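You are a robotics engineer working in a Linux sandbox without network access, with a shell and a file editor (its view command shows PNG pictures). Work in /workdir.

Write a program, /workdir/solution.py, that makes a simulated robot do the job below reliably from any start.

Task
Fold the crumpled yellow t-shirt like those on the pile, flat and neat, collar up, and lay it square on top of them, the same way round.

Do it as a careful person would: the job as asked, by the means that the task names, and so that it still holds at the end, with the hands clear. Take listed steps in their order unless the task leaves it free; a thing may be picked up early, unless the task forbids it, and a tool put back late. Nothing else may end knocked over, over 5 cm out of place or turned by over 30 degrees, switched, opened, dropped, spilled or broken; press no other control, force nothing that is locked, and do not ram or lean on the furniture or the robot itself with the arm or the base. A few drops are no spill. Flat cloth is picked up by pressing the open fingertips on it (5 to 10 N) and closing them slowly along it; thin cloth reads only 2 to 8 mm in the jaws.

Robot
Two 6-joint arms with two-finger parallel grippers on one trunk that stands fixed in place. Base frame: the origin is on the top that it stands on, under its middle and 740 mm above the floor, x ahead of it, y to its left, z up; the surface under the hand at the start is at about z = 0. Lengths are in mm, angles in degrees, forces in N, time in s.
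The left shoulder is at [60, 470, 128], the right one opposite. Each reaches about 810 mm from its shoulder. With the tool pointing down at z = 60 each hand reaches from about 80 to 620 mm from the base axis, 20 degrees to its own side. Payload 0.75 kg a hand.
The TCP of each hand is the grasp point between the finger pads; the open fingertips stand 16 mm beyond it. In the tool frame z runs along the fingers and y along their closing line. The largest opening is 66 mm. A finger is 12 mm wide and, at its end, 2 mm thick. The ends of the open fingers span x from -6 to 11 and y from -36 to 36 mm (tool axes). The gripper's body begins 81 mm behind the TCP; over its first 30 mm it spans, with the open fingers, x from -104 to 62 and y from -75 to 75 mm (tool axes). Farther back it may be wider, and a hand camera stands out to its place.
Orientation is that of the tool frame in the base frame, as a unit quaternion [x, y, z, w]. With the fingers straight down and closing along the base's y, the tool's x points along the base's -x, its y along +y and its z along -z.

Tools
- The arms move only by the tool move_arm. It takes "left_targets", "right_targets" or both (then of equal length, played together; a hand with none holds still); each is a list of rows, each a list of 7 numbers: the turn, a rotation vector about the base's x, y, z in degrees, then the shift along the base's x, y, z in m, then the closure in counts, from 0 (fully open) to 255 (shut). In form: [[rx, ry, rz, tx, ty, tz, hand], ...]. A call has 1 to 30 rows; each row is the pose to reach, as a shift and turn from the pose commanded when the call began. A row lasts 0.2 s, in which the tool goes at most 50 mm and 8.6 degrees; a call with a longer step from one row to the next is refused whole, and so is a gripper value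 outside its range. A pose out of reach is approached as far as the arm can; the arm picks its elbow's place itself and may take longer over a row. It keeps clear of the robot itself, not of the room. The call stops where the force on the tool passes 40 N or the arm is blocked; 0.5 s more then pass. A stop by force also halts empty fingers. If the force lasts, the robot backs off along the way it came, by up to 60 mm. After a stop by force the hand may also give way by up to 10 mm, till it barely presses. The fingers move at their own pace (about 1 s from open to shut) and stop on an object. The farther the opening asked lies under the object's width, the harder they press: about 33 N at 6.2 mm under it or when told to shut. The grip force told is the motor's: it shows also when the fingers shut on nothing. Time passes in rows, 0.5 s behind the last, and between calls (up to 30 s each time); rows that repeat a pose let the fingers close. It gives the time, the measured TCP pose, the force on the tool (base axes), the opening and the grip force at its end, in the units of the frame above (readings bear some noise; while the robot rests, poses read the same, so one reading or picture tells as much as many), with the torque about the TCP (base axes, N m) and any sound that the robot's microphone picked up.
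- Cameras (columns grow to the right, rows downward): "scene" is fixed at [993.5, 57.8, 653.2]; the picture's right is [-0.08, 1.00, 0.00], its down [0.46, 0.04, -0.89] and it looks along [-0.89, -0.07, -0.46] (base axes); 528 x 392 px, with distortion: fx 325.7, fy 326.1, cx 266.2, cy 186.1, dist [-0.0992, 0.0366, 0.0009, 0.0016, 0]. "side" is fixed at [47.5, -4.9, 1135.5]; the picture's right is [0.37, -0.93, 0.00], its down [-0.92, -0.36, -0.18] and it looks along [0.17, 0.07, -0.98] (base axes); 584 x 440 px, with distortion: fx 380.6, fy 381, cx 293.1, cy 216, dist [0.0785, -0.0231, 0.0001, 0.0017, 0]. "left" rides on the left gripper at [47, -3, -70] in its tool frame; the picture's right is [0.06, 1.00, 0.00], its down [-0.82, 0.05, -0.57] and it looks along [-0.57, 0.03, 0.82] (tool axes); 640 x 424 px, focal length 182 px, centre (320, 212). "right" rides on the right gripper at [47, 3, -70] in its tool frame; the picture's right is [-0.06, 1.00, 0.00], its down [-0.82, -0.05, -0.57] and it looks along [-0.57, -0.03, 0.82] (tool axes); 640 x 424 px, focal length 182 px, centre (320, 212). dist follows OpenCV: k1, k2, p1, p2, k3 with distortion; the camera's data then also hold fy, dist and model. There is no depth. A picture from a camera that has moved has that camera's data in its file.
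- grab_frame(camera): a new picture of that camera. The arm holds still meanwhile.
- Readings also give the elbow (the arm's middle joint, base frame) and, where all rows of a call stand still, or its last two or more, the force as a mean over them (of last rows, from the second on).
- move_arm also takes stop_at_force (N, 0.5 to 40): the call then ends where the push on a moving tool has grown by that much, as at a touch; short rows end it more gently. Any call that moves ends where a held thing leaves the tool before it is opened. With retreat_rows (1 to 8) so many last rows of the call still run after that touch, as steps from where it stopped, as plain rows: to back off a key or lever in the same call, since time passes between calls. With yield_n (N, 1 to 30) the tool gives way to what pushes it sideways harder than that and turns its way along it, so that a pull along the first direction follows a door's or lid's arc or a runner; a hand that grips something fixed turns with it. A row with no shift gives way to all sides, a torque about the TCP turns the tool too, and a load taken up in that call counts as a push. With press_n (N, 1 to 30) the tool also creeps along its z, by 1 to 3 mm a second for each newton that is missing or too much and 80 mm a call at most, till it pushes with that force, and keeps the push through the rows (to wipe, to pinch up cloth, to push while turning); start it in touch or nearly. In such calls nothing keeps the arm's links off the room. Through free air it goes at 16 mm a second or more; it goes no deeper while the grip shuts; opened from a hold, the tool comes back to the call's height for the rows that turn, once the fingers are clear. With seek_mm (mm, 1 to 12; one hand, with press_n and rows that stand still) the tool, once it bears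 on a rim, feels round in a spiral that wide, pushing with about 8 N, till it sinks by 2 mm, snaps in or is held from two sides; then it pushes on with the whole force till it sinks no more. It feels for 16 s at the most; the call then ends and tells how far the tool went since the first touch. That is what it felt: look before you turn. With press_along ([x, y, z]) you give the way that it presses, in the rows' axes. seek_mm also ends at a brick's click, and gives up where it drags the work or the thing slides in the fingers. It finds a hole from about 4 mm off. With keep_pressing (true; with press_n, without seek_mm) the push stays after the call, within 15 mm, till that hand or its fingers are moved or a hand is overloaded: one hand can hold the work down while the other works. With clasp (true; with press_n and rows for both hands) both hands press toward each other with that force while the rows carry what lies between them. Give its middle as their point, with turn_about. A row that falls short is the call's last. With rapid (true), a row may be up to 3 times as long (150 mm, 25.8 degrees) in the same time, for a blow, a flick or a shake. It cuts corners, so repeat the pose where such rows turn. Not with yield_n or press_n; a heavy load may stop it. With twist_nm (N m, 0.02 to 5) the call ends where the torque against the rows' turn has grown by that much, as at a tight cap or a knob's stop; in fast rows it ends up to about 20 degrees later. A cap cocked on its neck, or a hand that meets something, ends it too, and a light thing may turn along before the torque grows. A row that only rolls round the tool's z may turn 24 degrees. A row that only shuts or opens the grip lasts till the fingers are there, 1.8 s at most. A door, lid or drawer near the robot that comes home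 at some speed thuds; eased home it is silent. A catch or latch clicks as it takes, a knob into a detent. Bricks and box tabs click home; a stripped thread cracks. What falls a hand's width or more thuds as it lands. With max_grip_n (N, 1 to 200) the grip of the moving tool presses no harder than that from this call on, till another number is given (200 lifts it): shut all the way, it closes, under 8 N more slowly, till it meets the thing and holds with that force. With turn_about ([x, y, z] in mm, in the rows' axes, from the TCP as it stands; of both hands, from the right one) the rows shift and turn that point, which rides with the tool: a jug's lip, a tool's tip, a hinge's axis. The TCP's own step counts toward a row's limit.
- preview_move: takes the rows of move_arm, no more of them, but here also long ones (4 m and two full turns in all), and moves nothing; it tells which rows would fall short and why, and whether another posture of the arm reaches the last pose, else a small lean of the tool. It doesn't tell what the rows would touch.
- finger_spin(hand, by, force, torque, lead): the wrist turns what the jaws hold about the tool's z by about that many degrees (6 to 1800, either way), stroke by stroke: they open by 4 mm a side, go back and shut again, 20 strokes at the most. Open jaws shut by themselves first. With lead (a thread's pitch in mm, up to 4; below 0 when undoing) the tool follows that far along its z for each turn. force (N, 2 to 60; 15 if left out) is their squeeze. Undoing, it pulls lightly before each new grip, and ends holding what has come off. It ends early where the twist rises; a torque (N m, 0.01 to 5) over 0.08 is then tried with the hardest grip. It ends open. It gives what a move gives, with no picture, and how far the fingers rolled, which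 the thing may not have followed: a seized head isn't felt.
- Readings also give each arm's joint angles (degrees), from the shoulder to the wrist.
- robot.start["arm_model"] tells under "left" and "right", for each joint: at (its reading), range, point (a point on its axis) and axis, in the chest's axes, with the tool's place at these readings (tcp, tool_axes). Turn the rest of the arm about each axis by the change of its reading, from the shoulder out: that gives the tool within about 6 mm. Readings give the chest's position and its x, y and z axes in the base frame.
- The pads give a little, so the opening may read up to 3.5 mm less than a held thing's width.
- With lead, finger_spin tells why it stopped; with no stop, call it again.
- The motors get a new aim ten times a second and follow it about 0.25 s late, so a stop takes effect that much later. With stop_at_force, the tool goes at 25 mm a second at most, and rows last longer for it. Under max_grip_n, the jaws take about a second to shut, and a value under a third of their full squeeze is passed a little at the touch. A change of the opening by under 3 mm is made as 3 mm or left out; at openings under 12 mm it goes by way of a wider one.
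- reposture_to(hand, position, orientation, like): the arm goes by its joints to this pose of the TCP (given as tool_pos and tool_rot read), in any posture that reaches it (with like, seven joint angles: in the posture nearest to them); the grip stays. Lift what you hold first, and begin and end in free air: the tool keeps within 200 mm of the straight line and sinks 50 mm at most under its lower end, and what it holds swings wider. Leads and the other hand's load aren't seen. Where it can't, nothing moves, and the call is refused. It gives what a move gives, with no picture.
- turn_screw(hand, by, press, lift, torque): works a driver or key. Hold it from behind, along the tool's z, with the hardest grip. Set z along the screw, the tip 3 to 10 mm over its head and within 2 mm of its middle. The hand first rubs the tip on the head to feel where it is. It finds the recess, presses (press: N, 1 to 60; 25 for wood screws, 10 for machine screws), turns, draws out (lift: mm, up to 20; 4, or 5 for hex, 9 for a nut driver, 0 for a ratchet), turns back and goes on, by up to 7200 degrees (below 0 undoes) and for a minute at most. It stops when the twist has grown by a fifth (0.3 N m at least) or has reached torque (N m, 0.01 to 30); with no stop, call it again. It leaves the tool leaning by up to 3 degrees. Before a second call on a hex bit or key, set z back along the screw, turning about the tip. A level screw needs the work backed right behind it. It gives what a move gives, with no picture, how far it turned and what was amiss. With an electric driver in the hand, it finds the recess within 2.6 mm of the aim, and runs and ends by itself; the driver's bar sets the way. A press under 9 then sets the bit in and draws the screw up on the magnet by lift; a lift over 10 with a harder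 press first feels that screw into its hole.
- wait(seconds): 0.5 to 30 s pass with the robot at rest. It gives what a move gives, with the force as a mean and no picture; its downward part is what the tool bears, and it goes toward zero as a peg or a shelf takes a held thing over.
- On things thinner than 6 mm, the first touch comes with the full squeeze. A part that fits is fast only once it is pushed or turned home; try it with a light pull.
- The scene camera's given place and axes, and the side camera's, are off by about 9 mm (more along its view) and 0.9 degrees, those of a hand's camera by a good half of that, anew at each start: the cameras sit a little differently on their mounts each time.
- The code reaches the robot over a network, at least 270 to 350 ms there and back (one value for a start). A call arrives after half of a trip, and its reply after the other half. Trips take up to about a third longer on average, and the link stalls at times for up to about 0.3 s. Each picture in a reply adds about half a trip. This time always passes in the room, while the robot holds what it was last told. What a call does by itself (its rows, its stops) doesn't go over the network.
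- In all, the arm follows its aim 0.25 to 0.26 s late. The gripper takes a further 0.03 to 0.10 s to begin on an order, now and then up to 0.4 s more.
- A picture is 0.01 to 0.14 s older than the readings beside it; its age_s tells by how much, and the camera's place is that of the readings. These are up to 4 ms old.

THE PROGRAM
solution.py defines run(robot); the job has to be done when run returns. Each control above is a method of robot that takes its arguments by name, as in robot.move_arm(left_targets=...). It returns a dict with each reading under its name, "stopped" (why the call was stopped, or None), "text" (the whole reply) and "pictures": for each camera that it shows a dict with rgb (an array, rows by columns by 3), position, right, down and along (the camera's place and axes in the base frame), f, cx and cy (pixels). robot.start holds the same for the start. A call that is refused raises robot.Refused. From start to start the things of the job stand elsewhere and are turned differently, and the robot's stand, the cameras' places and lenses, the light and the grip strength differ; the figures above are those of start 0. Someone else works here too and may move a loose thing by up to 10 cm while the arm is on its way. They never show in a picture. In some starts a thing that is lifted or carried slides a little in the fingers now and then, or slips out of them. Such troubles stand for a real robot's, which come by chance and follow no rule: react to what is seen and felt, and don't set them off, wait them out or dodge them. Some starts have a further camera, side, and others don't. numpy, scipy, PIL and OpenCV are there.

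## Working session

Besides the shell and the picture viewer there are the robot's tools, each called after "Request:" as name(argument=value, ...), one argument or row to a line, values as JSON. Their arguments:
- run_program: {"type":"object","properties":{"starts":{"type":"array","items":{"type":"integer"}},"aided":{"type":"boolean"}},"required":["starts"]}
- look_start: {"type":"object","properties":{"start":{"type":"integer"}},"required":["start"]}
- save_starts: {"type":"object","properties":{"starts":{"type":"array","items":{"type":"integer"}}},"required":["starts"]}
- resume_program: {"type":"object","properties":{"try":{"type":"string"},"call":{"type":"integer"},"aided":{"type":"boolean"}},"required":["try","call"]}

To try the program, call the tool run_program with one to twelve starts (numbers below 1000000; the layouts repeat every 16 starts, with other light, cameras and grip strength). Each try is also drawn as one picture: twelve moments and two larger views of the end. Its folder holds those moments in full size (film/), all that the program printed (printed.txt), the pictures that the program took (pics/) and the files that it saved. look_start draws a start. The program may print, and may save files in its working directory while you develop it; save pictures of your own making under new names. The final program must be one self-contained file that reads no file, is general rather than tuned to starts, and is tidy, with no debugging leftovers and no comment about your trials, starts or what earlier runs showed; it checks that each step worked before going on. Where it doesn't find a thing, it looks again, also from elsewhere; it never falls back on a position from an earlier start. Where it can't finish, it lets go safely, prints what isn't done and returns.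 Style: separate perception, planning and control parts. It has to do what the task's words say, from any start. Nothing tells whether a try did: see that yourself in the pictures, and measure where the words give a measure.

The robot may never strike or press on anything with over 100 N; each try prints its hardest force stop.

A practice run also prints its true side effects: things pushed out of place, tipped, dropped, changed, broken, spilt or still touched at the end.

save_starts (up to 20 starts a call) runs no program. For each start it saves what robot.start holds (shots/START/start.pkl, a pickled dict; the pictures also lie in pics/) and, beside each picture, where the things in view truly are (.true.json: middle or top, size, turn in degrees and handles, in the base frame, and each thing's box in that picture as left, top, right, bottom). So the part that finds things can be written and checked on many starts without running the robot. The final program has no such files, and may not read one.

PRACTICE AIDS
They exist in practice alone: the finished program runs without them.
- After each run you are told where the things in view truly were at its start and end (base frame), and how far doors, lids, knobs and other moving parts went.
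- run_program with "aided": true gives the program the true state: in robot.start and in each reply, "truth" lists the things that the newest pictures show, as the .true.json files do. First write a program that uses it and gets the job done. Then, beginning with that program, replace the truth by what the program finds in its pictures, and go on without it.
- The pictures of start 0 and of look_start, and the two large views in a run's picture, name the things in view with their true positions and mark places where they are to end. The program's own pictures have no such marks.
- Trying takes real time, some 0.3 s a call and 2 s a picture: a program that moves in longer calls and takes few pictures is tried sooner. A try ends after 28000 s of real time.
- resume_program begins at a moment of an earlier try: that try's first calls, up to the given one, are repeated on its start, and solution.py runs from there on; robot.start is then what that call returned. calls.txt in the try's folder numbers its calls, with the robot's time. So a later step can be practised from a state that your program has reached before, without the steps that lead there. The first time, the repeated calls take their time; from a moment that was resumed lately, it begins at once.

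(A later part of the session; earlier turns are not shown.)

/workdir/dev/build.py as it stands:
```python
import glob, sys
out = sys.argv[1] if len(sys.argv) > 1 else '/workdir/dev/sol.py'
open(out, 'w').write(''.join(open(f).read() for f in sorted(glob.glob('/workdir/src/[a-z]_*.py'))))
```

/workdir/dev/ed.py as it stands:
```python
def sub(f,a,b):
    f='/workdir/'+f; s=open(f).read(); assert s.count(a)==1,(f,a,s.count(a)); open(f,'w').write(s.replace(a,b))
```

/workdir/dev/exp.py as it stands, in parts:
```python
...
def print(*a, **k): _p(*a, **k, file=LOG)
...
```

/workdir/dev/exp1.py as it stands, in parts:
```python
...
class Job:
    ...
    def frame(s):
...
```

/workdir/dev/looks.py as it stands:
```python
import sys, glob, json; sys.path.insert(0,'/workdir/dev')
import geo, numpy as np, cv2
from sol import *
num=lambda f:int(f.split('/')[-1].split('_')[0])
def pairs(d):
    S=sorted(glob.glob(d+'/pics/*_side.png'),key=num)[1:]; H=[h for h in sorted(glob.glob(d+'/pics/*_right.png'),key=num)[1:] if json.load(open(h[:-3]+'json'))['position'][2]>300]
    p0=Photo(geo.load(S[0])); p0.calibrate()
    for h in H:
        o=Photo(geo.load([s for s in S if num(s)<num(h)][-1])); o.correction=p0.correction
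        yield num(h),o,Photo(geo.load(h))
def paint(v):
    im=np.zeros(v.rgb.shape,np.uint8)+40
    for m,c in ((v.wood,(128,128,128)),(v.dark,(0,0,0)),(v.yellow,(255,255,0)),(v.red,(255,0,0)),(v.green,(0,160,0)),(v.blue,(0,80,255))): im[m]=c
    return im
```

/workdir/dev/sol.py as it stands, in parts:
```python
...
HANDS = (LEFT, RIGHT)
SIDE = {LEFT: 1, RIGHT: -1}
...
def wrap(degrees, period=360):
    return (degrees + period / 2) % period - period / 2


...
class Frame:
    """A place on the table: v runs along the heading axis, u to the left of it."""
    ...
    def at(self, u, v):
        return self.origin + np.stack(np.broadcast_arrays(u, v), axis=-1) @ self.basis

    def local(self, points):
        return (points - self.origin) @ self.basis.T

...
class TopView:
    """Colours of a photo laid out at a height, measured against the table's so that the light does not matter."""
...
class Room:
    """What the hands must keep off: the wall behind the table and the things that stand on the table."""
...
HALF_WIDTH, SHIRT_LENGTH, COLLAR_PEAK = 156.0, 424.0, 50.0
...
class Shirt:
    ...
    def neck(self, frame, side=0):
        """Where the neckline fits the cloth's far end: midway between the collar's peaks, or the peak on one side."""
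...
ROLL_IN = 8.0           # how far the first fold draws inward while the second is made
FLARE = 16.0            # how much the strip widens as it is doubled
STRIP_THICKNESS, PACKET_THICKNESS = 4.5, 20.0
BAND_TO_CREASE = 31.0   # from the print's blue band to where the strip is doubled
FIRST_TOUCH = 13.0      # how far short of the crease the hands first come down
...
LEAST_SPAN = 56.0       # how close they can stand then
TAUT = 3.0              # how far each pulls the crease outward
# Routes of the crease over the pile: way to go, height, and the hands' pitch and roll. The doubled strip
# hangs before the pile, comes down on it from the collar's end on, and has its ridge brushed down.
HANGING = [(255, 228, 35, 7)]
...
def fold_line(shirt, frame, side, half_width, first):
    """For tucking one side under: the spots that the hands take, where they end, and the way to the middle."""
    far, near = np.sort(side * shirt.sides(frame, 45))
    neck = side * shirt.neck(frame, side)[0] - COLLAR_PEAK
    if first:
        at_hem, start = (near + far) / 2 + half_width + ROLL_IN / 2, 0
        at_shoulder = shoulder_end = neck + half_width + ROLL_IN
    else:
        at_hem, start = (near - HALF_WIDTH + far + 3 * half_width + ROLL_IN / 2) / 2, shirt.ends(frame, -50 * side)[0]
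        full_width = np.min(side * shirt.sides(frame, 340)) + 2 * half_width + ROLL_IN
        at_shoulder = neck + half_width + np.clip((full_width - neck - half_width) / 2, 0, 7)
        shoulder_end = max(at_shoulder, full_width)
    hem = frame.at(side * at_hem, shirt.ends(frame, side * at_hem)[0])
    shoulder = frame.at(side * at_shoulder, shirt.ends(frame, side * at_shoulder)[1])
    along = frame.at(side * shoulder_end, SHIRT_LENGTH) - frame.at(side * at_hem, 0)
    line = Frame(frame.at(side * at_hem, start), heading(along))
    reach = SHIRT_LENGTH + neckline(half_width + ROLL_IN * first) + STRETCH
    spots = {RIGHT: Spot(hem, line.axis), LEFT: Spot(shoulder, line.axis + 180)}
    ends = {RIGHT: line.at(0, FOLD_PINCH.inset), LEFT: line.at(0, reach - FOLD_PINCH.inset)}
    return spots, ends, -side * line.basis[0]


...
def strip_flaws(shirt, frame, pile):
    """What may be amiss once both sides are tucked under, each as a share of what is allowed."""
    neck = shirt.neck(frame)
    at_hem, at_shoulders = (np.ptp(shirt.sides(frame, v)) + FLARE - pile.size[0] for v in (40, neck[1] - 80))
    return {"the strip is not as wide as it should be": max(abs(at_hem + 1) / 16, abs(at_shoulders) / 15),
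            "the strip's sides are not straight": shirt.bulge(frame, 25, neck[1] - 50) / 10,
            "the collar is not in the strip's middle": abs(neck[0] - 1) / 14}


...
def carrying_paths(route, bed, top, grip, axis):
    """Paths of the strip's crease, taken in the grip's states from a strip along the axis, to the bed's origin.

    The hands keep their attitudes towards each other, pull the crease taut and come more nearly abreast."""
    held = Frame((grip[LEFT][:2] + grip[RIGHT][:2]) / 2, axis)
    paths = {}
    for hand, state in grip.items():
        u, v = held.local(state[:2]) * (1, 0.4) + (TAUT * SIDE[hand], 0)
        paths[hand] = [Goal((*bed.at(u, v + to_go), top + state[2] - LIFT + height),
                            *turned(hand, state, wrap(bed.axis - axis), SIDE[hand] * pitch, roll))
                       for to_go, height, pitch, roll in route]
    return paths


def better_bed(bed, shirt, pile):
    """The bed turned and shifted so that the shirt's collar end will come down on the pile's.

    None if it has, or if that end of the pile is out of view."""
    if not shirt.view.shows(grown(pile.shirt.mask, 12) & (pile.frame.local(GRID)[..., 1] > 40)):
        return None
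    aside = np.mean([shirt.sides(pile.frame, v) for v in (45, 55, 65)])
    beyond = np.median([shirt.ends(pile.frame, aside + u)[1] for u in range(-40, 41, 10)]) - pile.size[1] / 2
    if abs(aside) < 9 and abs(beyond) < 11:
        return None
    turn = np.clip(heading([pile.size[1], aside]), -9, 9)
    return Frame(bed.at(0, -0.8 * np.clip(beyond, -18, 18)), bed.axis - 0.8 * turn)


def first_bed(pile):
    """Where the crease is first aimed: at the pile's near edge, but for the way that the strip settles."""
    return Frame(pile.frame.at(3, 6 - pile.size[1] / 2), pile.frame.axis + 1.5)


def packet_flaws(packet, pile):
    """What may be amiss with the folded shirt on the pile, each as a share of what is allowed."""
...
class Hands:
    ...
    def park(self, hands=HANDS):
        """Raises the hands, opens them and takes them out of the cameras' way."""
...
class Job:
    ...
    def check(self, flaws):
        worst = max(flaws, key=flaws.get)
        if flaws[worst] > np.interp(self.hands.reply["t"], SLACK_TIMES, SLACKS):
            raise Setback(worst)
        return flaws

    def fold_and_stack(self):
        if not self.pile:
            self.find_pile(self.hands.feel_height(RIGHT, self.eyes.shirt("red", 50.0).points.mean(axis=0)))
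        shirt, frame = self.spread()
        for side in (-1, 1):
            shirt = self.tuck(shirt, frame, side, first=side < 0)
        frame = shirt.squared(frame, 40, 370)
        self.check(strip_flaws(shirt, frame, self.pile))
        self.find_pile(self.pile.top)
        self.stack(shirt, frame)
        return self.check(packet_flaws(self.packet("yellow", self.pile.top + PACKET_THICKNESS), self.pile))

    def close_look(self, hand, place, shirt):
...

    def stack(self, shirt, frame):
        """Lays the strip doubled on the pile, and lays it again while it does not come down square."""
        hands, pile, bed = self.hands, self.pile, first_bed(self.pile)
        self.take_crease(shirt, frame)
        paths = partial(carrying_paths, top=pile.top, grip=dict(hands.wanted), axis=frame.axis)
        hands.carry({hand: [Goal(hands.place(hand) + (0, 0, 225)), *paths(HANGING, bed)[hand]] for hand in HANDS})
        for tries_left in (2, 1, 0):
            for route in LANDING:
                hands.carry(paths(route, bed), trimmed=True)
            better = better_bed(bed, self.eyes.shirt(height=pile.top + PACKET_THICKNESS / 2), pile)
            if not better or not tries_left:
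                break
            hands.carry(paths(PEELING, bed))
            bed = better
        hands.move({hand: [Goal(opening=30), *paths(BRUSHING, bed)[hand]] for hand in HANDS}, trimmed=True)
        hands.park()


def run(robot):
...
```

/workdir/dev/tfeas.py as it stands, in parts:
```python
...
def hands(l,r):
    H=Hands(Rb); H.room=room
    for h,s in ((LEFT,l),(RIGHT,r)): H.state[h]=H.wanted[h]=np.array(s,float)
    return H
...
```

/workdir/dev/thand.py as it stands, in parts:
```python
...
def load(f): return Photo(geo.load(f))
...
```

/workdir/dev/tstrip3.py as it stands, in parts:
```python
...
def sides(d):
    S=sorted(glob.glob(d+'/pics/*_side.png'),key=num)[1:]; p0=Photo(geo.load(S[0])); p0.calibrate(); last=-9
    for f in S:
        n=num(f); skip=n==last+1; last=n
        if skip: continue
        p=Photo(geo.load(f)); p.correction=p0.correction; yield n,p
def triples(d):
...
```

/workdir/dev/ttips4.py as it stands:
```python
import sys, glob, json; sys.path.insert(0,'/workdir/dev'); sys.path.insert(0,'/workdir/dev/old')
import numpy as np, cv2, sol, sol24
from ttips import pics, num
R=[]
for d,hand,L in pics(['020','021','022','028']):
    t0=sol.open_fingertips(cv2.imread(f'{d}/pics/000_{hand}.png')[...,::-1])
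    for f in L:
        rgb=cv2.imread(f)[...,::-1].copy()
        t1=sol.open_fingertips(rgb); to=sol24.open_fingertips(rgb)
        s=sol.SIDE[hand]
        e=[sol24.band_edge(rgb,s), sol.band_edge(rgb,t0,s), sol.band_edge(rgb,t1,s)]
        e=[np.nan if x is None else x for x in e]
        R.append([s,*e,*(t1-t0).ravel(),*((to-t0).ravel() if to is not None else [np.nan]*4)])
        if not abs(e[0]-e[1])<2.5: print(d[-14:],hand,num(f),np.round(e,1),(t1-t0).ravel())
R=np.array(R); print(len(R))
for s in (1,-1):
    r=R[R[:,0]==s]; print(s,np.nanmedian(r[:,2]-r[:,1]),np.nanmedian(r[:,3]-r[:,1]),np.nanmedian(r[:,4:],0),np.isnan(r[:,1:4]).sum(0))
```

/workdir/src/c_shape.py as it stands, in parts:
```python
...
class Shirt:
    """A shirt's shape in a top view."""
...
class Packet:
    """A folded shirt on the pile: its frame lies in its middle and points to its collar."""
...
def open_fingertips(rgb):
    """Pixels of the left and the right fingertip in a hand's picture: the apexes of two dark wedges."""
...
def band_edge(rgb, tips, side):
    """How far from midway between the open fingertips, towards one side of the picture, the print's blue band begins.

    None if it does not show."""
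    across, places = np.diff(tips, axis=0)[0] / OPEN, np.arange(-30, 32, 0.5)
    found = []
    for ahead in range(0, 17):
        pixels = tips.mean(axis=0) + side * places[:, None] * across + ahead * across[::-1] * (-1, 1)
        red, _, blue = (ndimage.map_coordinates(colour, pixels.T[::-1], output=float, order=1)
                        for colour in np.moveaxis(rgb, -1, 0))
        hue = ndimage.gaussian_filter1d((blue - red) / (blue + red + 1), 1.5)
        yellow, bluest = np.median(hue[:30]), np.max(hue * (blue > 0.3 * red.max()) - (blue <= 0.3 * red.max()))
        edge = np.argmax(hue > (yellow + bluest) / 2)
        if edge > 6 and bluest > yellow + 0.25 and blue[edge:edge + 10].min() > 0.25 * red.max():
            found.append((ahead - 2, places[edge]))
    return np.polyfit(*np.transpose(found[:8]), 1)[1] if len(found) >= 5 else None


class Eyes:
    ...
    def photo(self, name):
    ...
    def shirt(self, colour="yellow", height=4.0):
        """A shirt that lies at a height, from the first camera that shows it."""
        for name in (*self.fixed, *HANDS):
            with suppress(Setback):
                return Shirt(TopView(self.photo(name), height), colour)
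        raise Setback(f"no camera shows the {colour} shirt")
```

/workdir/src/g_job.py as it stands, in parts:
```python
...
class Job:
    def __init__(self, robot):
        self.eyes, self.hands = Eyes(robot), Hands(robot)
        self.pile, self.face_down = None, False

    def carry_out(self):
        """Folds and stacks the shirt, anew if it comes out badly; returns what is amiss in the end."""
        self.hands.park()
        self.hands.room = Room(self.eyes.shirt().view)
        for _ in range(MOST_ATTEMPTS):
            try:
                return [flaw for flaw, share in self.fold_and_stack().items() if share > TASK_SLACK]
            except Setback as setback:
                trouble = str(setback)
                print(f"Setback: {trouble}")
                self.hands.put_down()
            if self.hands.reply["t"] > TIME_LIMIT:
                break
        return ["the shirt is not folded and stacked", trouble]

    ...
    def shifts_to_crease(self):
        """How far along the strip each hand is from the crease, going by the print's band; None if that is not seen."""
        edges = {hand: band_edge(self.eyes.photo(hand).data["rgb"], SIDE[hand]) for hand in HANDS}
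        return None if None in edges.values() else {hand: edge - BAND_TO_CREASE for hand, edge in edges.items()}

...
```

```bash
cd /workdir; python3 - <<'EOF'
import sys; sys.path.insert(0,'dev')
from ed import sub
sub('src/c_shape.py',"""            found.append((ahead - 2, places[edge]))
    return np.polyfit(*np.transpose(found[:8]), 1)[1] if len(found) >= 5 else None""",
"""            found.append(places[edge] + 0.25 * (ahead - 2))  # the edge recedes towards the picture's middle
    return np.median(found[:9]) if len(found) >= 4 else None""")
sub('src/c_shape.py',"for ahead in range(0, 17):","for ahead in range(19):")
sub('src/g_job.py',"""        edges = {hand: band_edge(self.eyes.photo(hand).data["rgb"], SIDE[hand]) for hand in HANDS}""",
"""        edges = {hand: band_edge(self.eyes.photo(hand).data["rgb"], self.tips[hand], SIDE[hand]) for hand in HANDS}""")
sub('src/g_job.py',"""        self.pile, self.face_down = None, False
""","""        self.tips, self.pile, self.face_down = {}, None, False
""")
sub('src/g_job.py',"""        self.hands.room = Room(self.eyes.shirt().view)
""","""        self.hands.room = Room(self.eyes.shirt().view)
        self.tips = {hand: open_fingertips(self.eyes.photo(hand).data["rgb"]) for hand in HANDS}
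""")
EOF
python3 dev/build.py; python3 dev/ttips4.py | tail -45; cat dev/tskew.py | head -60; cat dev/v24.py
```

```text
ns/021_start23 right 67 [22.2 28.  28.5] [1 0 0 0]
s/022_start101 right 307 [16.3 13.5 15.5] [ 1 -2  0  1]
s/022_start104 left 118 [7.9 4.5 1.5] [ 2 -3 12  3]
s/022_start105 left 197 [19.  13.5 13.2] [ 2 -3 -1  0]
s/022_start108 left 153 [ 8.3 25.5 23.8] [-12   3   2   9]
s/022_start108 left 156 [12.8 29.9 27. ] [ 1 -1  0  0]
s/022_start108 left 159 [nan nan nan] [ 1 -1  0  0]
s/022_start108 left 251 [11.7 15.2 19.5] [-34   9  -1   0]
s/022_start108 right 63 [30.  15.5 10. ] [-10  35  13  32]
s/022_start108 right 151 [24.5 20.5 20.8] [ 1  0 -1 -2]
s/022_start108 right 154 [29.5 23.2 23.5] [ 1  0 -1 -2]
s/022_start108 right 157 [29.8 23.8 23.8] [ 0  0 -1 -2]
s/022_start108 right 160 [28.2 22.5 22.5] [ 0  0 -1 -2]
s/022_start108 right 252 [27.9 21.  10.5] [-9 33 13 32]
s/022_start108 right 370 [28.9 16.2 13. ] [-9 33 13 32]
s/022_start108 right 373 [27.6 16.8 13. ] [-9 33 -1 -3]
s/022_start108 right 460 [27.9 10.   5.5] [-9 33 -1 -3]
s/022_start108 right 463 [29.  16.2  9. ] [-10  35  -1  -3]
s/022_start110 left 421 [18.  13.5 13.5] [0 0 0 0]
s/022_start110 right 89 [ nan 15.  14.8] [ 1  4  0 -2]
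s/022_start110 right 92 [ nan 21.8 21.5] [ 0  5  0 -2]
s/022_start110 right 202 [nan 9.2 5.2] [-10  31  -1  -2]
s/022_start110 right 205 [nan 22. 23.] [ 1 -1  0 -2]
s/022_start110 right 287 [ nan 23.  23.5] [ 1 -2  0 -2]
s/022_start110 right 290 [ nan 30.  29.8] [ 0  2  0 -2]
s/022_start110 right 422 [ nan 11.8 12.2] [ 2 -2 -1 -1]
s/022_start110 right 425 [ nan 21.5 22. ] [ 1 -2 -1 -2]
s/022_start111 right 252 [15.  12.5  7.5] [-11  35   0  -3]
s/028_start103 right 79 [19.3 16.8 17.5] [ 0 -5 -2 -3]
s/028_start106 left 76 [19.9 25.8 25.8] [ 1 -2  0  0]
s/028_start106 left 79 [nan 23. nan] [39 37  0  0]
s/028_start106 right 80 [17.1 28.8 29. ] [ 1  1 21  5]
s/028_start108 right 84 [23.2 31.2 28.2] [ 0  0 13 32]
s/028_start110 right 84 [ nan 17.5 18. ] [ 1  1 -1 -2]
s/028_start110 right 88 [ nan 26.5 26.5] [ 0  1 -1 -2]
s/028_start111 right 78 [26.5 23.5 15.5] [-11  36  -1  -3]
s/028_start111 right 81 [28.8 24.8 18.5] [-11  36  -1  -3]
s/028_start236 left 87 [20.9 16.9  5. ] [-4 13 38  9]
s/028_start236 left 103 [nan nan nan] [ -4 -14   6  22]
s/028_start236 right 104 [nan nan nan] [ 27  19 -40  16]
252
1 0.2857142857142847 0.3214285714285756 [ 0.         -1.          0.          0.         -2.83333333  6.54166667
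  2.          4.875     ] [3 2 4]
-1 -0.375 -0.4285714285714288 [ 1.          0.         -1.         -1.         -1.58333333  2.875
  2.95833333  6.16666667] [11  1  1]
import sys, pickle; sys.path.insert(0,'/workdir/dev')
from tstrip3 import *
out=[]
for d in sorted(sum([glob.glob(f'/workdir/runs/{r}_start*') for r in sys.argv[1:]],[])):
    if d.endswith('110'): continue
    B=sorted((num(h),k,h) for k in HANDS for h in sorted(glob.glob(d+f'/pics/*_{k}.png'),key=num)[1:] if json.load(open(h[:-3]+'json'))['position'][2]<200)
    S=list(sides(d)); pile=None
    for n,o,c in pairs(d):
        on=area(TopView(o,60.).yellow&filled([(40,-330),(40,-170),(230,-330),(230,-170)]))>8000
        try:
            if not on: pile=top_of_pile(o,c,'red'); n0=n; continue
            p=top_of_pile(o,c,'yellow')
        except Setback: continue
        E=[(k,band_edge(geo.load(h)['rgb'],SIDE[k]),np.array(json.load(open(h[:-3]+'json'))['position'])) for m,k,h in B if n0<m<n]
        if len(E)<4 or any(e[1] is None for e in E): continue
        held=[q for m,q in S if n0<m<n-3]; held=[q for q in held if area(TopView(q,60.).dark&filled([(40,-330),(40,-170),(230,-330),(230,-170)]))>3000]
        fr=pile.frame; sh=p.shirt; mid=sh.sides(fr,-80).mean(); us=np.arange(-55,56,10.)
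        e=np.array([sh.ends(fr,mid+u)[0] for u in us]); slant=np.degrees(np.polyfit(us,e,1)[0])
        v=TopView(held[-1],pile.top+10); Y=fr.local(GRID[shrunk(v.yellow,2)]); Y=Y[(abs(Y[:,0])<120)&(Y[:,1]<-50)&(Y[:,1]>-160)]
        hm=np.percentile(Y[:,0],[1,99]) if len(Y)>50 else np.array([np.nan]*2)
        he=np.array([Y[abs(Y[:,0]-hm.mean()-u)<4,1].min(initial=0) for u in us]); ok=he<-60; hs=np.degrees(np.polyfit(us[ok],he[ok],1)[0]) if ok.sum()>5 else np.nan
        out.append(dict(run=d[-12:],n=n,d1=E[0][1]-E[1][1],d2=E[-2][1]-E[-1][1],m1=(E[0][1]+E[1][1])/2,slant=slant,mid=mid,far=sh.sides(fr,60).mean(),near=e.mean()+pile.size[1]/2,lay=len(held),hs=hs,hm=hm.mean(),hn=np.median(he[ok])+pile.size[1]/2 if ok.any() else np.nan,top=pile.top,w=p.size[0],L=p.size[1],wc=np.ptp(sh.sides(fr,-80))))
        print(*[f'{k} {v:.0f}' if not isinstance(v,str) else v[-11:].replace('_start',':') for k,v in out[-1].items()])
pickle.dump(out,open('/tmp/skew.pkl','wb'))
import sys; sys.path.insert(0, '/workdir/dev')
from spy import *
sol.SLACKS = (1e9,)*3; sol.TIME_LIMIT = 130
limit(270)
after(sol.Job, 'stack', lambda *a: log('STACKED'))
```

```bash
cd /workdir; cat dev/tall.py; cat dev/tstrip3.py | head -30
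```

```text
import sys, pickle; sys.path.insert(0,'/workdir/dev')
from tstrip3 import *
from multiprocessing import Pool
BOX=filled([(40,-330),(40,-170),(230,-330),(230,-170)])
def one(d):
    out=[]; L=list(sides(d)); pile=None
    try: pile=Packet(Shirt(TopView(L[0][1],54.),'red'),64)
    except Setback: return out
    if not pile.shirt.view.shows(grown(pile.shirt.mask,4)): return out
    B=sorted((num(h),k,h) for k in HANDS for h in sorted(glob.glob(d+f'/pics/*_{k}.png'),key=num)[1:] if json.load(open(h[:-3]+'json'))['position'][2]<200)
    for n,f,h,s,fr in triples(d):
        r=dict(run=d.split('/')[-1].replace('_start',':'),n=n)
        try: q=s.squared(fr,40,370); r.update(wh=np.ptp(s.sides(q,40)),wm=np.ptp(s.sides(q,200)),ws=np.ptp(s.sides(q,350)),nk=s.neck(q)[0],sf=max(strip_flaws(s,q,pile).values()),ax=q.axis)
        except Setback: continue
        lay=0
        for m,p in L:
            if not n<m<n+48: continue
            v=TopView(p,74.)
            if area(v.yellow&BOX)<6000:
                if m>n+6: break
                continue
            if area(v.dark&BOX)>2500: lay+=1; continue
            E=[band_edge(geo.load(h)['rgb'],SIDE[k]) for j,k,h in B if n<j<m]
            try:
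                k=Packet(Shirt(v,'yellow'),84); sh=k.shirt; pf=pile.frame; mid=sh.sides(pf,-80).mean(); us=np.arange(-55,56,10.); e=np.array([sh.ends(pf,mid+u)[0] for u in us])
                r.update(lay=lay,W=k.size[0],L=k.size[1],fill=100*k.fill,pc=np.ptp(sh.sides(pf,-80)),pm=np.ptp(sh.sides(pf,0)),ps=np.ptp(sh.sides(pf,60)),uc=mid,us=sh.sides(pf,60).mean(),near=e.mean()+pile.size[1]/2,slant=np.degrees(np.polyfit(us,e,1)[0]),turn=wrap(k.frame.axis-pf.axis),d1=E[0]-E[1] if len(E)>1 and None not in E[:2] else np.nan)
                fl=list(packet_flaws(k,pile).values()); r.update(pn=sh.neck(k.frame)[0],worst=max(fl),which=int(np.argmax(fl)))
            except Setback as e: r.update(worst=3.,which=9)
            r['pic']=(d,m); break
        out.append(r)
    return out
if __name__=='__main__':
    R=sum(Pool(2).map(one,sorted(sum([glob.glob(f'/workdir/runs/{r}_start*') for r in sys.argv[1:]],[]))),[])
    pickle.dump(R,open('/tmp/all.pkl','wb')); K='n wh wm ws nk sf ax lay W L fill pc pm ps uc us near slant turn d1 pn worst which'.split(); print(' '*8,*['%5s'%k for k in K])
    for r in R:
        if 'worst' in r: print('%8s'%r['run'],*['    -' if k not in r else ('%5.2f' if k in('sf','worst') else '%5.0f')%r[k] for k in K])
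import sys; sys.path.insert(0,'/workdir/dev')
from looks import *
np.set_printoptions(precision=0, suppress=True, linewidth=220)
ims=[]
def sides(d):
    S=sorted(glob.glob(d+'/pics/*_side.png'),key=num)[1:]; p0=Photo(geo.load(S[0])); p0.calibrate(); last=-9
    for f in S:
        n=num(f); skip=n==last+1; last=n
        if skip: continue
        p=Photo(geo.load(f)); p.correction=p0.correction; yield n,p
def triples(d):
    L=list(sides(d)); bed=Frame((106,45),12)
    for i in range(2,len(L)):
        s=Shirt(TopView(L[i][1],7.),'yellow')
        if not 45000<area(s.mask)<85000 or not s.shows_print(): continue
        h=Shirt(TopView(L[i-1][1],7.),'yellow'); f=Shirt(TopView(L[i-2][1],4.),'yellow')
        if not (area(h.mask)>80000 and area(f.mask)>115000 and area(f.mask)>area(h.mask)+15000): continue
        try: fr=flat_frame(f,bed)
        except Setback: continue
        yield L[i][0],f,h,s,fr
if __name__=='__main__':
  class P: size=np.array([179.,215])
  for d in sorted(sum([glob.glob(f'/workdir/runs/{r}_start*') for r in sys.argv[2:]],[])):
    B=[]
    for k in HANDS:
        B+=[(num(h),k[0],band_edge(geo.load(h)['rgb'],SIDE[k])) for h in sorted(glob.glob(d+f'/pics/*_{k}.png'),key=num)[1:] if json.load(open(h[:-3]+'json'))['position'][2]<200]
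    for n,f,h,s,fr in triples(d):
        try:
            q=s.squared(fr,40,370); w=np.array([np.ptp(s.sides(q,v)) for v in (40,200,340)]); fl=' '.join('%.2f'%v for v in strip_flaws(s,q,P).values()); nk=s.neck(q)[0]
        except Setback as e: fl=str(e); nk=99
```

```bash
cd /workdir; python3 - <<'EOF'
import sys; sys.path.insert(0,'dev')
from ed import sub
sub('dev/tall.py',"E=[band_edge(geo.load(h)['rgb'],SIDE[k]) for j,k,h in B if n<j<m]","E=[band_edge(geo.load(h)['rgb'],T[k],SIDE[k]) for j,k,h in B if n<j<m]")
sub('dev/tall.py',"    for n,f,h,s,fr in triples(d):","    T={k:open_fingertips(geo.load(d+f'/pics/000_{k}.png')['rgb']) for k in HANDS}\n    for n,f,h,s,fr in triples(d):")
sub('dev/tall.py',"else np.nan)\n","else np.nan,d2=E[2]-E[3] if len(E)>3 and None not in E[:4] else np.nan)\n")
sub('dev/tall.py',"turn d1 pn","turn d1 d2 pn")
EOF
python3 dev/tall.py 020 021 022 028; python3 - <<'EOF'
import pickle,numpy as np
R=[r for r in pickle.load(open('/tmp/all.pkl','rb')) if 'slant' in r and r['d1']==r['d1'] and r['d2']==r['d2'] and r['worst']<2.5]
for name,f in (('old',lambda r:r['run'][:3]!='028'),('new',lambda r:r['run'][:3]=='028')):
    Q=[r for r in R if f(r)]
    A=np.array([[r['d1'],r['d2'],1] for r in Q]); y=np.array([r['slant'] for r in Q])
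    c=np.linalg.lstsq(A,y,rcond=None)[0]; print(name,len(Q),c,y.std(),(y-A@c).std(),np.polyfit(A[:,0],y,1),A.std(0))
EOF
```

```text
             n    wh    wm    ws    nk    sf    ax   lay     W     L  fill    pc    pm    ps    uc    us  near slant  turn    d1    d2    pn worst which
  020:16    54   156   155   159     2  0.52    16     1   182   221    91   158   174   186    -2    -3    -4    -3    -1     9    -1     0  0.69     5
  020:19    53   150   151   153   -14  1.07    15     3   200   225    86   160   178   202     1     3     3    -1     1    -7    -3   -26  1.53     7
  020:20    53   166   158   158    -8  0.64    14     1   182   224    90   164   172   184    -3   -16   -10     3    -6    -2     1    -4  0.94     1
  020:21    64   168   164   172    16  1.07    10     1   197   229    91   184   188   198   -13    -1    -9   -11     5    -1    -2    10  0.65     1
  020:22    53   159   158   156   -12  0.93    16     1   189   226    92   167   186   194     5    -9    -2     5    -7    -5     0   -10  0.97     1
  020:24    61   160   153   155   -10  0.79    14     1   189   222    91   168   184   188    -7    -4    -4    -3     1    -1    -5    -4  0.60     1
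  020:25    53   158   156   162   -10  0.79    15     2   193   227    85   150   182   196     1     3    -2     8     1     9    -3   -14  1.13     4
  020:26    53   156   155   164    -2  0.49    16     1   194   220    87   159   182   194     1     1    -8     8    -0     6    -0   -12  0.96     4
  020:27    71   151   158   161     8  0.77    10     2   194   228    90   166   188   194     2    -1   -16    -3    -1     8     2    14  0.82     7
  020:29    69   160   157   166     2  0.37    16     1   204   221    87   166   192   204    -4     1    -5     4     3     4    -8    -8  0.88     4
  021:16   108   148   144   155     4  0.87    11     2   198   225    86   153   176   198    -3    -1    -3    -1     2     2    -2     2  1.06     4
  021:19   149   154   148   144    -6  1.30    12     1   173   229    89   148   166   170     1    -7    -3    -3    -4    -8    -4    -2  0.90     0
  021:20   107   160   159   161    -2  0.31    13     1   182   226    92   164   174   184     1    -0    -8     1    -1     0    -2    -4  0.48     1
  021:21   152   158   146   148     4  0.98     8     2   168   221    93   154   162   170    -2     3     8     1     2    10     0     4  1.15     0
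  021:22   108   159   158   155    -4  0.51    18     1   181   222    93   164   180   182     1   -11    -6     6    -7    -6    -0   -10  0.94     3
  021:25    53   152   153   165     4  0.64    15     1   180   228    91   160   172   182     7    -2    -3     6    -3     5     3    -6  0.79     1
  021:25   132   155   152   156    -8  0.64    15     2   176   223    91   154   162   177     6    -1    -4     1    -3     4     2   -10  0.90     1
  021:26    53   159   160   163     0  0.50    15     3   206   237    88   178   196   210     9     3   -16     1    -2     8    -0     -  3.00     9
  021:26   162   150   153   158    -8  0.76    18     1   187   225    87   155   170   190    10   -11     0    14    -9     8     1    -8  1.20     3
  021:27    53   162   161   153     2  0.71    13     1   204   226    86   164   180   202    -1    -3    -8     1    -2     8     1     2  0.95     4
  021:29    52   149   148   149     2  0.92    14     1   178   224    92   163   168   178    -5    -6    -3    -2    -0    -4    -2     0  0.75     1
  021:29   167   170   163   160     4  0.51    12     1   214   223    88   170   196   214    -8    -0     1    -6     4   -11     2   -14  1.41     0
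 022:100    54   163   160   159    -6  0.50    16     3   186   228    89   160   174   186     6     4    -9     1    -0    -4     0   -10  0.79     1
 022:101   103   168   156   162     6  0.67    12     2   196   230    87   164   180   198    -4     9    -1    -0     6     6    -0     0  0.87     1
 022:101   298   163   159   164    10  0.67     7     1   200   241    89   176   200   186    -2    -3   -10    -8     0     7     3   -18  1.06     7
 022:103    52   156   150   148    -2  0.99    15     2   182   221    88   153   171   184    14     6     5     6    -3    14     2    -8  1.36     1
 022:104   110   160   160   162   -10  0.79    15     1   200   227    88   169   184   202     2     6     1     1     2     2    -6   -10  0.93     1
 022:105   189   162   164   163   -10  0.79    15     2   191   225    87   164   184   173    -3   -18   -33     5    -3     6    -4     -  3.00     9
 022:105   275   161   159   157    -8  0.64    14     2   176   220    91   162   176   150     0    -5   -41     3     1     6     0   -12  2.23     1
 022:105   381   162   164   166    -2  0.41    10     1   217   226    83   186   216    12    -8    18   -61     3     1     5     2     -  3.00     9
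 022:106    52   162   162   164    -8  0.64    16     3   199   229    90   172   188   202    12     2    -1     6    -3     4     1    -6  0.77     1
 022:107    68   160   153   166     8  0.82    14     1   190   227    89   160   176   192     3    -1    -5     4    -1    12    -1     4  0.63     1
 022:108    53   159   154   151    -4  0.84    15     1   184   219    91   164   174   186    -2    13    -2    -7     6    -0     9    -4  0.88     1
 022:108   142   151   152   156    -4  0.78    10     3   228   250    83   200   228   224     5     8   -17   -18    -2    -4     2     -  3.00     9
 022:108   244   160   150   161    -6  0.66    12     1   197   223    88   166   184   200    -3     4    -5    -8     3    -6     4   -18  1.06     7
 022:108   361   161   156   155   -14  1.07    14     1   204   229    84   158   198   200    11     8    -8   -11     1    -0    12     -  3.00     9
 022:108   452   165   165   165    -2  0.39    13     2   201   230    86   152   198   200     6     2    -0   -10     1    -0    12    -2  1.64     6
 022:109   116   159   157   159    -4  0.41    12     1   188   224    90   166   174   190    -8     4     6    -7     3    -4    -2    -2  0.69     1
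 022:110    80   150   144   149    -4  0.97    14     3   172   220    90   148   166   171     5    -4    11    -2    -6     3     7   -10  1.32     5
 022:110   189   168   167   172     6  0.58    12     1   188   224    92   176   188   190     7     2    -5    -3    -1     2     2     6  0.36     1
 022:110   279   167   164   165    -2  0.34    13     1   182   235    92   174   180   190    20   -12    -8     4   -13     5     3    -8  1.68     3
 022:110   414   189   193   198     8  2.29    12     2   226   222    92   208   227   222    -5     2    -1    -6     4     2     3     4  2.10     0
 022:111    52   150   152   158     8  0.70    15     3   206   219    85   152   184   208     1    -0    11     4     1     2    -2     8  1.18     4
 022:111   244   155   155   159     0  0.43    17     3   200   226    88   162   184   202    -4    -1     2    -3     2    -2     0     4  0.75     4
 028:101    74   149   151   154     8  0.90    10     1   188   237    85   158   170   188    -3    -4    -7    -9    -0     8     5     2  1.06     4
 028:103    73   162   157   160     0  0.44    13     2   195   225    88   162   180   196     5     6    -6    -2     2    11     4    -4  0.84     4
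 028:105    73   159   154   154   -10  0.79    20     2   178   232    89   159   170   173    11     2   -10     1    -3    10     2     -  3.00     9
 028:106    71   155   146   155   -10  0.79    10     1   174   227    92   160   172   174     8    -4    -7     3    -5     6    -6   -12  0.88     1
 028:108    75   179   174   165    -2  0.99    17     1   199   229    93   184   194   204    -2     9    -1    -4     5     5    -6    10  1.07     1
 028:110    79   170   173   172    12  0.79    12     1   204   227    90   176   194   206     1     8    -8    -5     3     2     3    14  1.18     1
 028:111    72   151   151   161     0  0.65    18     1   194   228    87   160   176   196    -5    -8    -7    -5    -1    -6     4     2  0.94     4
old 39 [ 0.40199344 -0.49667599 -0.62805348] 5.485214382892863 4.6696377039176555 [ 0.38506234 -0.75775998] [5.79924529 3.66031815 0.        ]
new 6 [ 0.06140218 -0.47201136 -3.45592082] 3.4250044107323068 2.5838258252574273 [ 0.09306082 -3.93920211] [5.50315566 4.65250828 0.        ]
```

```bash
cd /workdir; python3 - <<'EOF'
import sys; sys.path.insert(0,'dev')
from ed import sub
sub('src/e_plan.py',"held.local(state[:2]) * (1, 0.4)","held.local(state[:2]) * (1, 0.6)")
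sub('src/e_plan.py',"""FLARE = 16.0            # how much the strip widens as it is doubled
""","""FLARE = 16.0            # how much the strip widens as it is doubled
TAPER = 6.0             # how much wider it is folded at its hem than at its shoulders
""")
sub('src/e_plan.py',"""    neck = side * shirt.neck(frame, side)[0] - COLLAR_PEAK
    if first:
        at_hem, start = (near + far) / 2 + half_width + ROLL_IN / 2, 0
""","""    neck, half_hem = side * shirt.neck(frame, side)[0] - COLLAR_PEAK, half_width + TAPER / 2
    if first:
        at_hem, start = (near + far) / 2 + half_hem + ROLL_IN / 2, 0
""")
sub('src/e_plan.py',"(near - HALF_WIDTH + far + 3 * half_width + ROLL_IN / 2) / 2","(near - HALF_WIDTH + far + 3 * half_hem + ROLL_IN / 2) / 2")
sub('src/e_plan.py',"max(abs(at_hem + 1) / 16,","max(abs(at_hem - TAPER) / 17,")
sub('src/e_plan.py',"abs(aside) < 9 and abs(beyond) < 11","abs(aside) < 12 and abs(beyond) < 14")
sub('src/e_plan.py','''def first_bed(pile):
    """Where the crease is first aimed: at the pile's near edge, but for the way that the strip settles."""
    return Frame(pile.frame.at(3, 6 - pile.size[1] / 2), pile.frame.axis + 1.5)
''','''def first_bed(pile, allowance):
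    """Where the crease is first aimed: at the pile's near edge, but for the way that the strip settles."""
    return Frame(pile.frame.at(allowance[0], allowance[1] - pile.size[1] / 2), pile.frame.axis + allowance[2])


def better_allowance(allowance, bed, packet, pile):
    """The allowance, moved halfway to what a shirt that was laid on a bed has shown."""
    shown = np.r_[packet.frame.local(bed.origin) + (0, pile.size[1] / 2), wrap(bed.axis - packet.frame.axis)]
    return allowance + np.clip((shown - allowance) / 2, (-7, -7, -3), (7, 7, 3))
''')
sub('src/e_plan.py',"""TAUT = 3.0              # how far each pulls the crease outward
""","""TAUT = 3.0              # how far each pulls the crease outward
ALLOWANCE = 3, 6, 1.5   # the shift (u, v) and the turn that make up for the way that the strip settles on the pile
""")
sub('src/g_job.py',"self.tips, self.pile, self.face_down = {}, None, False","self.tips, self.pile, self.face_down, self.allowance = {}, None, False, ALLOWANCE")
sub('src/g_job.py',"""        self.stack(shirt, frame)
        return self.check(packet_flaws(self.packet("yellow", self.pile.top + PACKET_THICKNESS), self.pile))
""","""        bed = self.stack(shirt, frame)
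        packet = self.packet("yellow", self.pile.top + PACKET_THICKNESS)
        flaws = packet_flaws(packet, self.pile)
        self.allowance = better_allowance(self.allowance, bed, packet, self.pile)
        return self.check(flaws)
""")
sub('src/g_job.py','''    def stack(self, shirt, frame):
        """Lays the strip doubled on the pile, and lays it again while it does not come down square."""
        hands, pile, bed = self.hands, self.pile, first_bed(self.pile)
''','''    def bed_to_change_to(self, bed):
        """Where the strip that the hands hold on the pile should be laid instead; None if nothing shows against it."""
        try:
            return better_bed(bed, self.eyes.shirt(height=self.pile.top + PACKET_THICKNESS / 2), self.pile)
        except Setback:
            return None

    def stack(self, shirt, frame):
        """Lays the strip doubled on the pile, again while it does not come down square; returns its last bed."""
        hands, bed = self.hands, first_bed(self.pile, self.allowance)
''')
sub('src/g_job.py',"top=pile.top, grip","top=self.pile.top, grip")
sub('src/g_job.py',"""            better = better_bed(bed, self.eyes.shirt(height=pile.top + PACKET_THICKNESS / 2), pile)
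            if not better or not tries_left:
""","""            better = tries_left and self.bed_to_change_to(bed)
            if not better:
""")
sub('src/g_job.py',"""for hand in HANDS}, trimmed=True)
        hands.park()
""","""for hand in HANDS}, trimmed=True)
        hands.park()
        return bed
""")
EOF
python3 dev/build.py; awk 'length>120' dev/sol.py; python3 -m pyflakes dev/sol.py 2>&1 | head; cat dev/vm.py; time python3 dev/mock.py 20 dev/vm.py | grep -v MOCK | tail -40
```

```text
python3.13: No module named pyflakes
import sys; sys.path.insert(0, '/workdir/dev')
from spy import *
sol.SLACKS = (1e9,)*3; sol.TIME_LIMIT = 10
def reach(H, rows, rapid):
    for h in rows[0]:
        b = Stances(h, [r[h] for r in rows]).balls; x = (b[..., 0]+BALL_RADII)[b[..., 2]-BALL_RADII < 240]
        if len(x) and x.max() > 600: log('REACH', h, round(x.max()))
before(sol.Hands, 'play', reach)
sol.Room.BEYOND_VIEW = 400
Not done: the shirt is not folded and stacked; <lambda>() takes 3 positional arguments but 4 were given
mock 20 sim 120 real 80
real	1m20.083s
user	1m19.866s
sys	0m0.439s
```

```bash
cd /workdir; cat dev/spy.py
```

```text
"""Runs dev/sol.py with logging; variants are set by the caller."""
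import sys; sys.path.insert(0, '/workdir/dev')
import sol, traceback
from sol import *
from wrap import *
R = [None]
def after(owner, name, tell):
    f = getattr(owner, name)
    def g(*a, **k):
        try: r = f(*a, **k)
        except Setback as e: log('SETBACK in', name, ':', e); raise
        except Exception: log('ERROR in', name, traceback.format_exc()); raise
        tell(r, *a, **k); return r
    setattr(owner, name, g)
def looked(r, eyes, colour="yellow", height=4.0):
    name = sys._getframe(2).f_code.co_name; draw(R[0], r.view.rgb, name, [], [c.place for c in r.corners()]); log('LOOK', name, 'area', int(area(r.mask)//100))
after(sol.Eyes, 'shirt', looked)
after(sol.Hands, 'pinch', lambda r, H, spots, p, floor=0: [log('PINCH', h, s.inset(p.inset), tuple(p), 'dev', round(wrap(H.state[h][YAW]-s.inward, 180)), 'lean', H.state[h][LEAN], 'held', H.width(h), 'at', H.place(h)+H.lag(h)) for h, s in spots.items()])
after(sol, 'flat_frame', lambda fr, s, bed: log('FLAT', fr.origin, round(fr.axis), 'W', s.sides(fr, 20), s.sides(fr, 100), 'neck', s.neck(fr), 'u', fr.local(s.points).min(0), fr.local(s.points).max(0)))
after(sol, 'fold_line', lambda r, s, fr, side, F, first: log('FOLD', side, round(F), 'spots', *[fr.local(r[0][h].place) for h in HANDS[::-1]], 'ends', *[fr.local(r[1][h]) for h in HANDS[::-1]]))
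short = lambda r: ' '.join('%.2f' % v for v in r.values())
after(sol, 'strip_flaws', lambda r, s, fr, pile: log('STRIP', fr.origin, round(fr.axis), *[s.sides(fr, v) for v in (25, 100, 200, 300, 370)], 'neck', s.neck(fr), short(r)))
after(sol, 'packet_flaws', lambda r, p, pile: log('RESULT', pile.frame.local(p.frame.origin), round(p.frame.axis-pile.frame.axis), p.size, round(area(p.shirt.mask)/np.prod(p.size), 2), 'neck', p.shirt.neck(p.frame), 'rise', round(p.top-pile.top), short(r)))
def piled(p, job, colour, top):
    log('PILE', colour, p.frame.origin, round(p.frame.axis, 1), p.size, round(p.top), p.shirt.view.camera)
    if colour == 'yellow': draw(R[0], p.shirt.view.rgb, 'pile', [p.shirt.border])
after(sol.Job, 'packet', piled)
after(sol, 'fitted_view', lambda v, c, s: (log('FITTED', c.camera, c.correction), draw(R[0], v.rgb, 'fitted', [s.border])))
after(sol.Hands, 'feel_height', lambda r, *a: log('FELT %.1f' % r))
after(sol, 'band_edge', lambda r, rgb, side: log('BAND', side, r))
after(sol, 'better_bed', lambda r, bed, s, pile: log('BED', r and (pile.frame.local(r.origin), round(r.axis-pile.frame.axis, 1))))
after(sol.Job, 'fold_and_stack', lambda r, *a: log('ATTEMPT', short(r)))
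after(sol.Job, 'carry_out', lambda r, *a: log('END', r))
def before(owner, name, do):
    f = getattr(owner, name)
    def g(*a, **k): do(*a, **k); return f(*a, **k)
    setattr(owner, name, g)
def limit(seconds):
    def check(*a, **k):
        if R[0].t > seconds: raise RuntimeError('out of time')
    before(sol.Job, 'drape', check); before(sol.Job, 'take_both_ends', check)
def run(robot):
    R[0] = Logged(robot); sol.run(R[0])
```

```bash
cd /workdir; sed -i "s/lambda r, rgb, side: log('BAND'/lambda r, rgb, tips, side: log('BAND'/" dev/spy.py; echo "after(sol, 'better_allowance', lambda r, *a: log('ALLOW', r))" >> dev/spy.py; python3 dev/mock.py 20 dev/vm.py | grep -v MOCK | tail -10; ls mock | tail -3; tail -30 mock/log.txt 2>/dev/null | cut -c1-200; python3 - <<'EOF'
import ast,sys
src=open('/workdir/dev/sol.py').read(); t=ast.parse(src)
names=[n.id for n in ast.walk(t) if isinstance(n,ast.Name) and isinstance(n.ctx,ast.Load)]+[n.attr for n in ast.walk(t) if isinstance(n,ast.Attribute)]
for n in ast.walk(t):
    if isinstance(n,(ast.Import,ast.ImportFrom)):
        for a in n.names:
            if (a.asname or a.name) not in names: print('unused import',a.name)
    if isinstance(n,(ast.FunctionDef,ast.ClassDef)) and n.name not in names: print('unused def',n.name)
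    if isinstance(n,ast.Name) and isinstance(n.ctx,ast.Store) and n.id not in names: print('unused name',n.id)
EOF
```

```text
Setback: the print does not show on top of the pile
Not done: the shirt is not folded and stacked; the print does not show on top of the pile
mock 20 sim 136 real 93
m_start4
m_start7
m_start9
unused def run
unused def __init__
unused def __init__
unused def __init__
unused def __init__
unused def __init__
unused def __init__
unused def __init__
unused def __init__
unused def __init__
unused def __init__
unused def __init__
unused def __init__
unused name _
unused name _
unused name _
unused name _
unused name _
unused name _
unused name _
unused name _
unused name _
```

```bash
cd /workdir; python3 - <<'EOF'
import sys; sys.path.insert(0,'dev')
from tstrip3 import *
d='/workdir/runs/028_start111'; L=list(sides(d))
pile=Packet(Shirt(TopView(L[0][1],54.),'red'),64); k=Packet(Shirt(TopView(L[-1][1],74.),'yellow'),84)
b=first_bed(pile,ALLOWANCE); a=better_allowance(ALLOWANCE,b,k,pile); print(a, first_bed(pile,a).origin,b.origin,packet_flaws(k,pile))
EOF
python3 dev/build.py solution.py; cp solution.py dev/old/solution29.py; wc -l solution.py; grep -n "dev/\|spy\|open(" solution.py
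```

```text
[6. 8. 2.] [  32. -249.] [  29. -252.] {"the shirt is not the pile's size": np.float64(0.3753074944852399), "the shirt's edges are off the pile's": np.float64(0.8522753739732168), 'the pile shows beside the shirt': np.float64(0.5), 'the shirt lies askew': np.float64(0.10572466515789453), 'the shirt is not square': np.float64(0.942745140165438), 'the shirt is not smooth': np.float64(-0.19409714959196045), 'a part of the shirt sticks out': np.float64(0.20647557904098618), 'the collar is not in the middle': np.float64(0.11764705882352941)}
1359 solution.py
```

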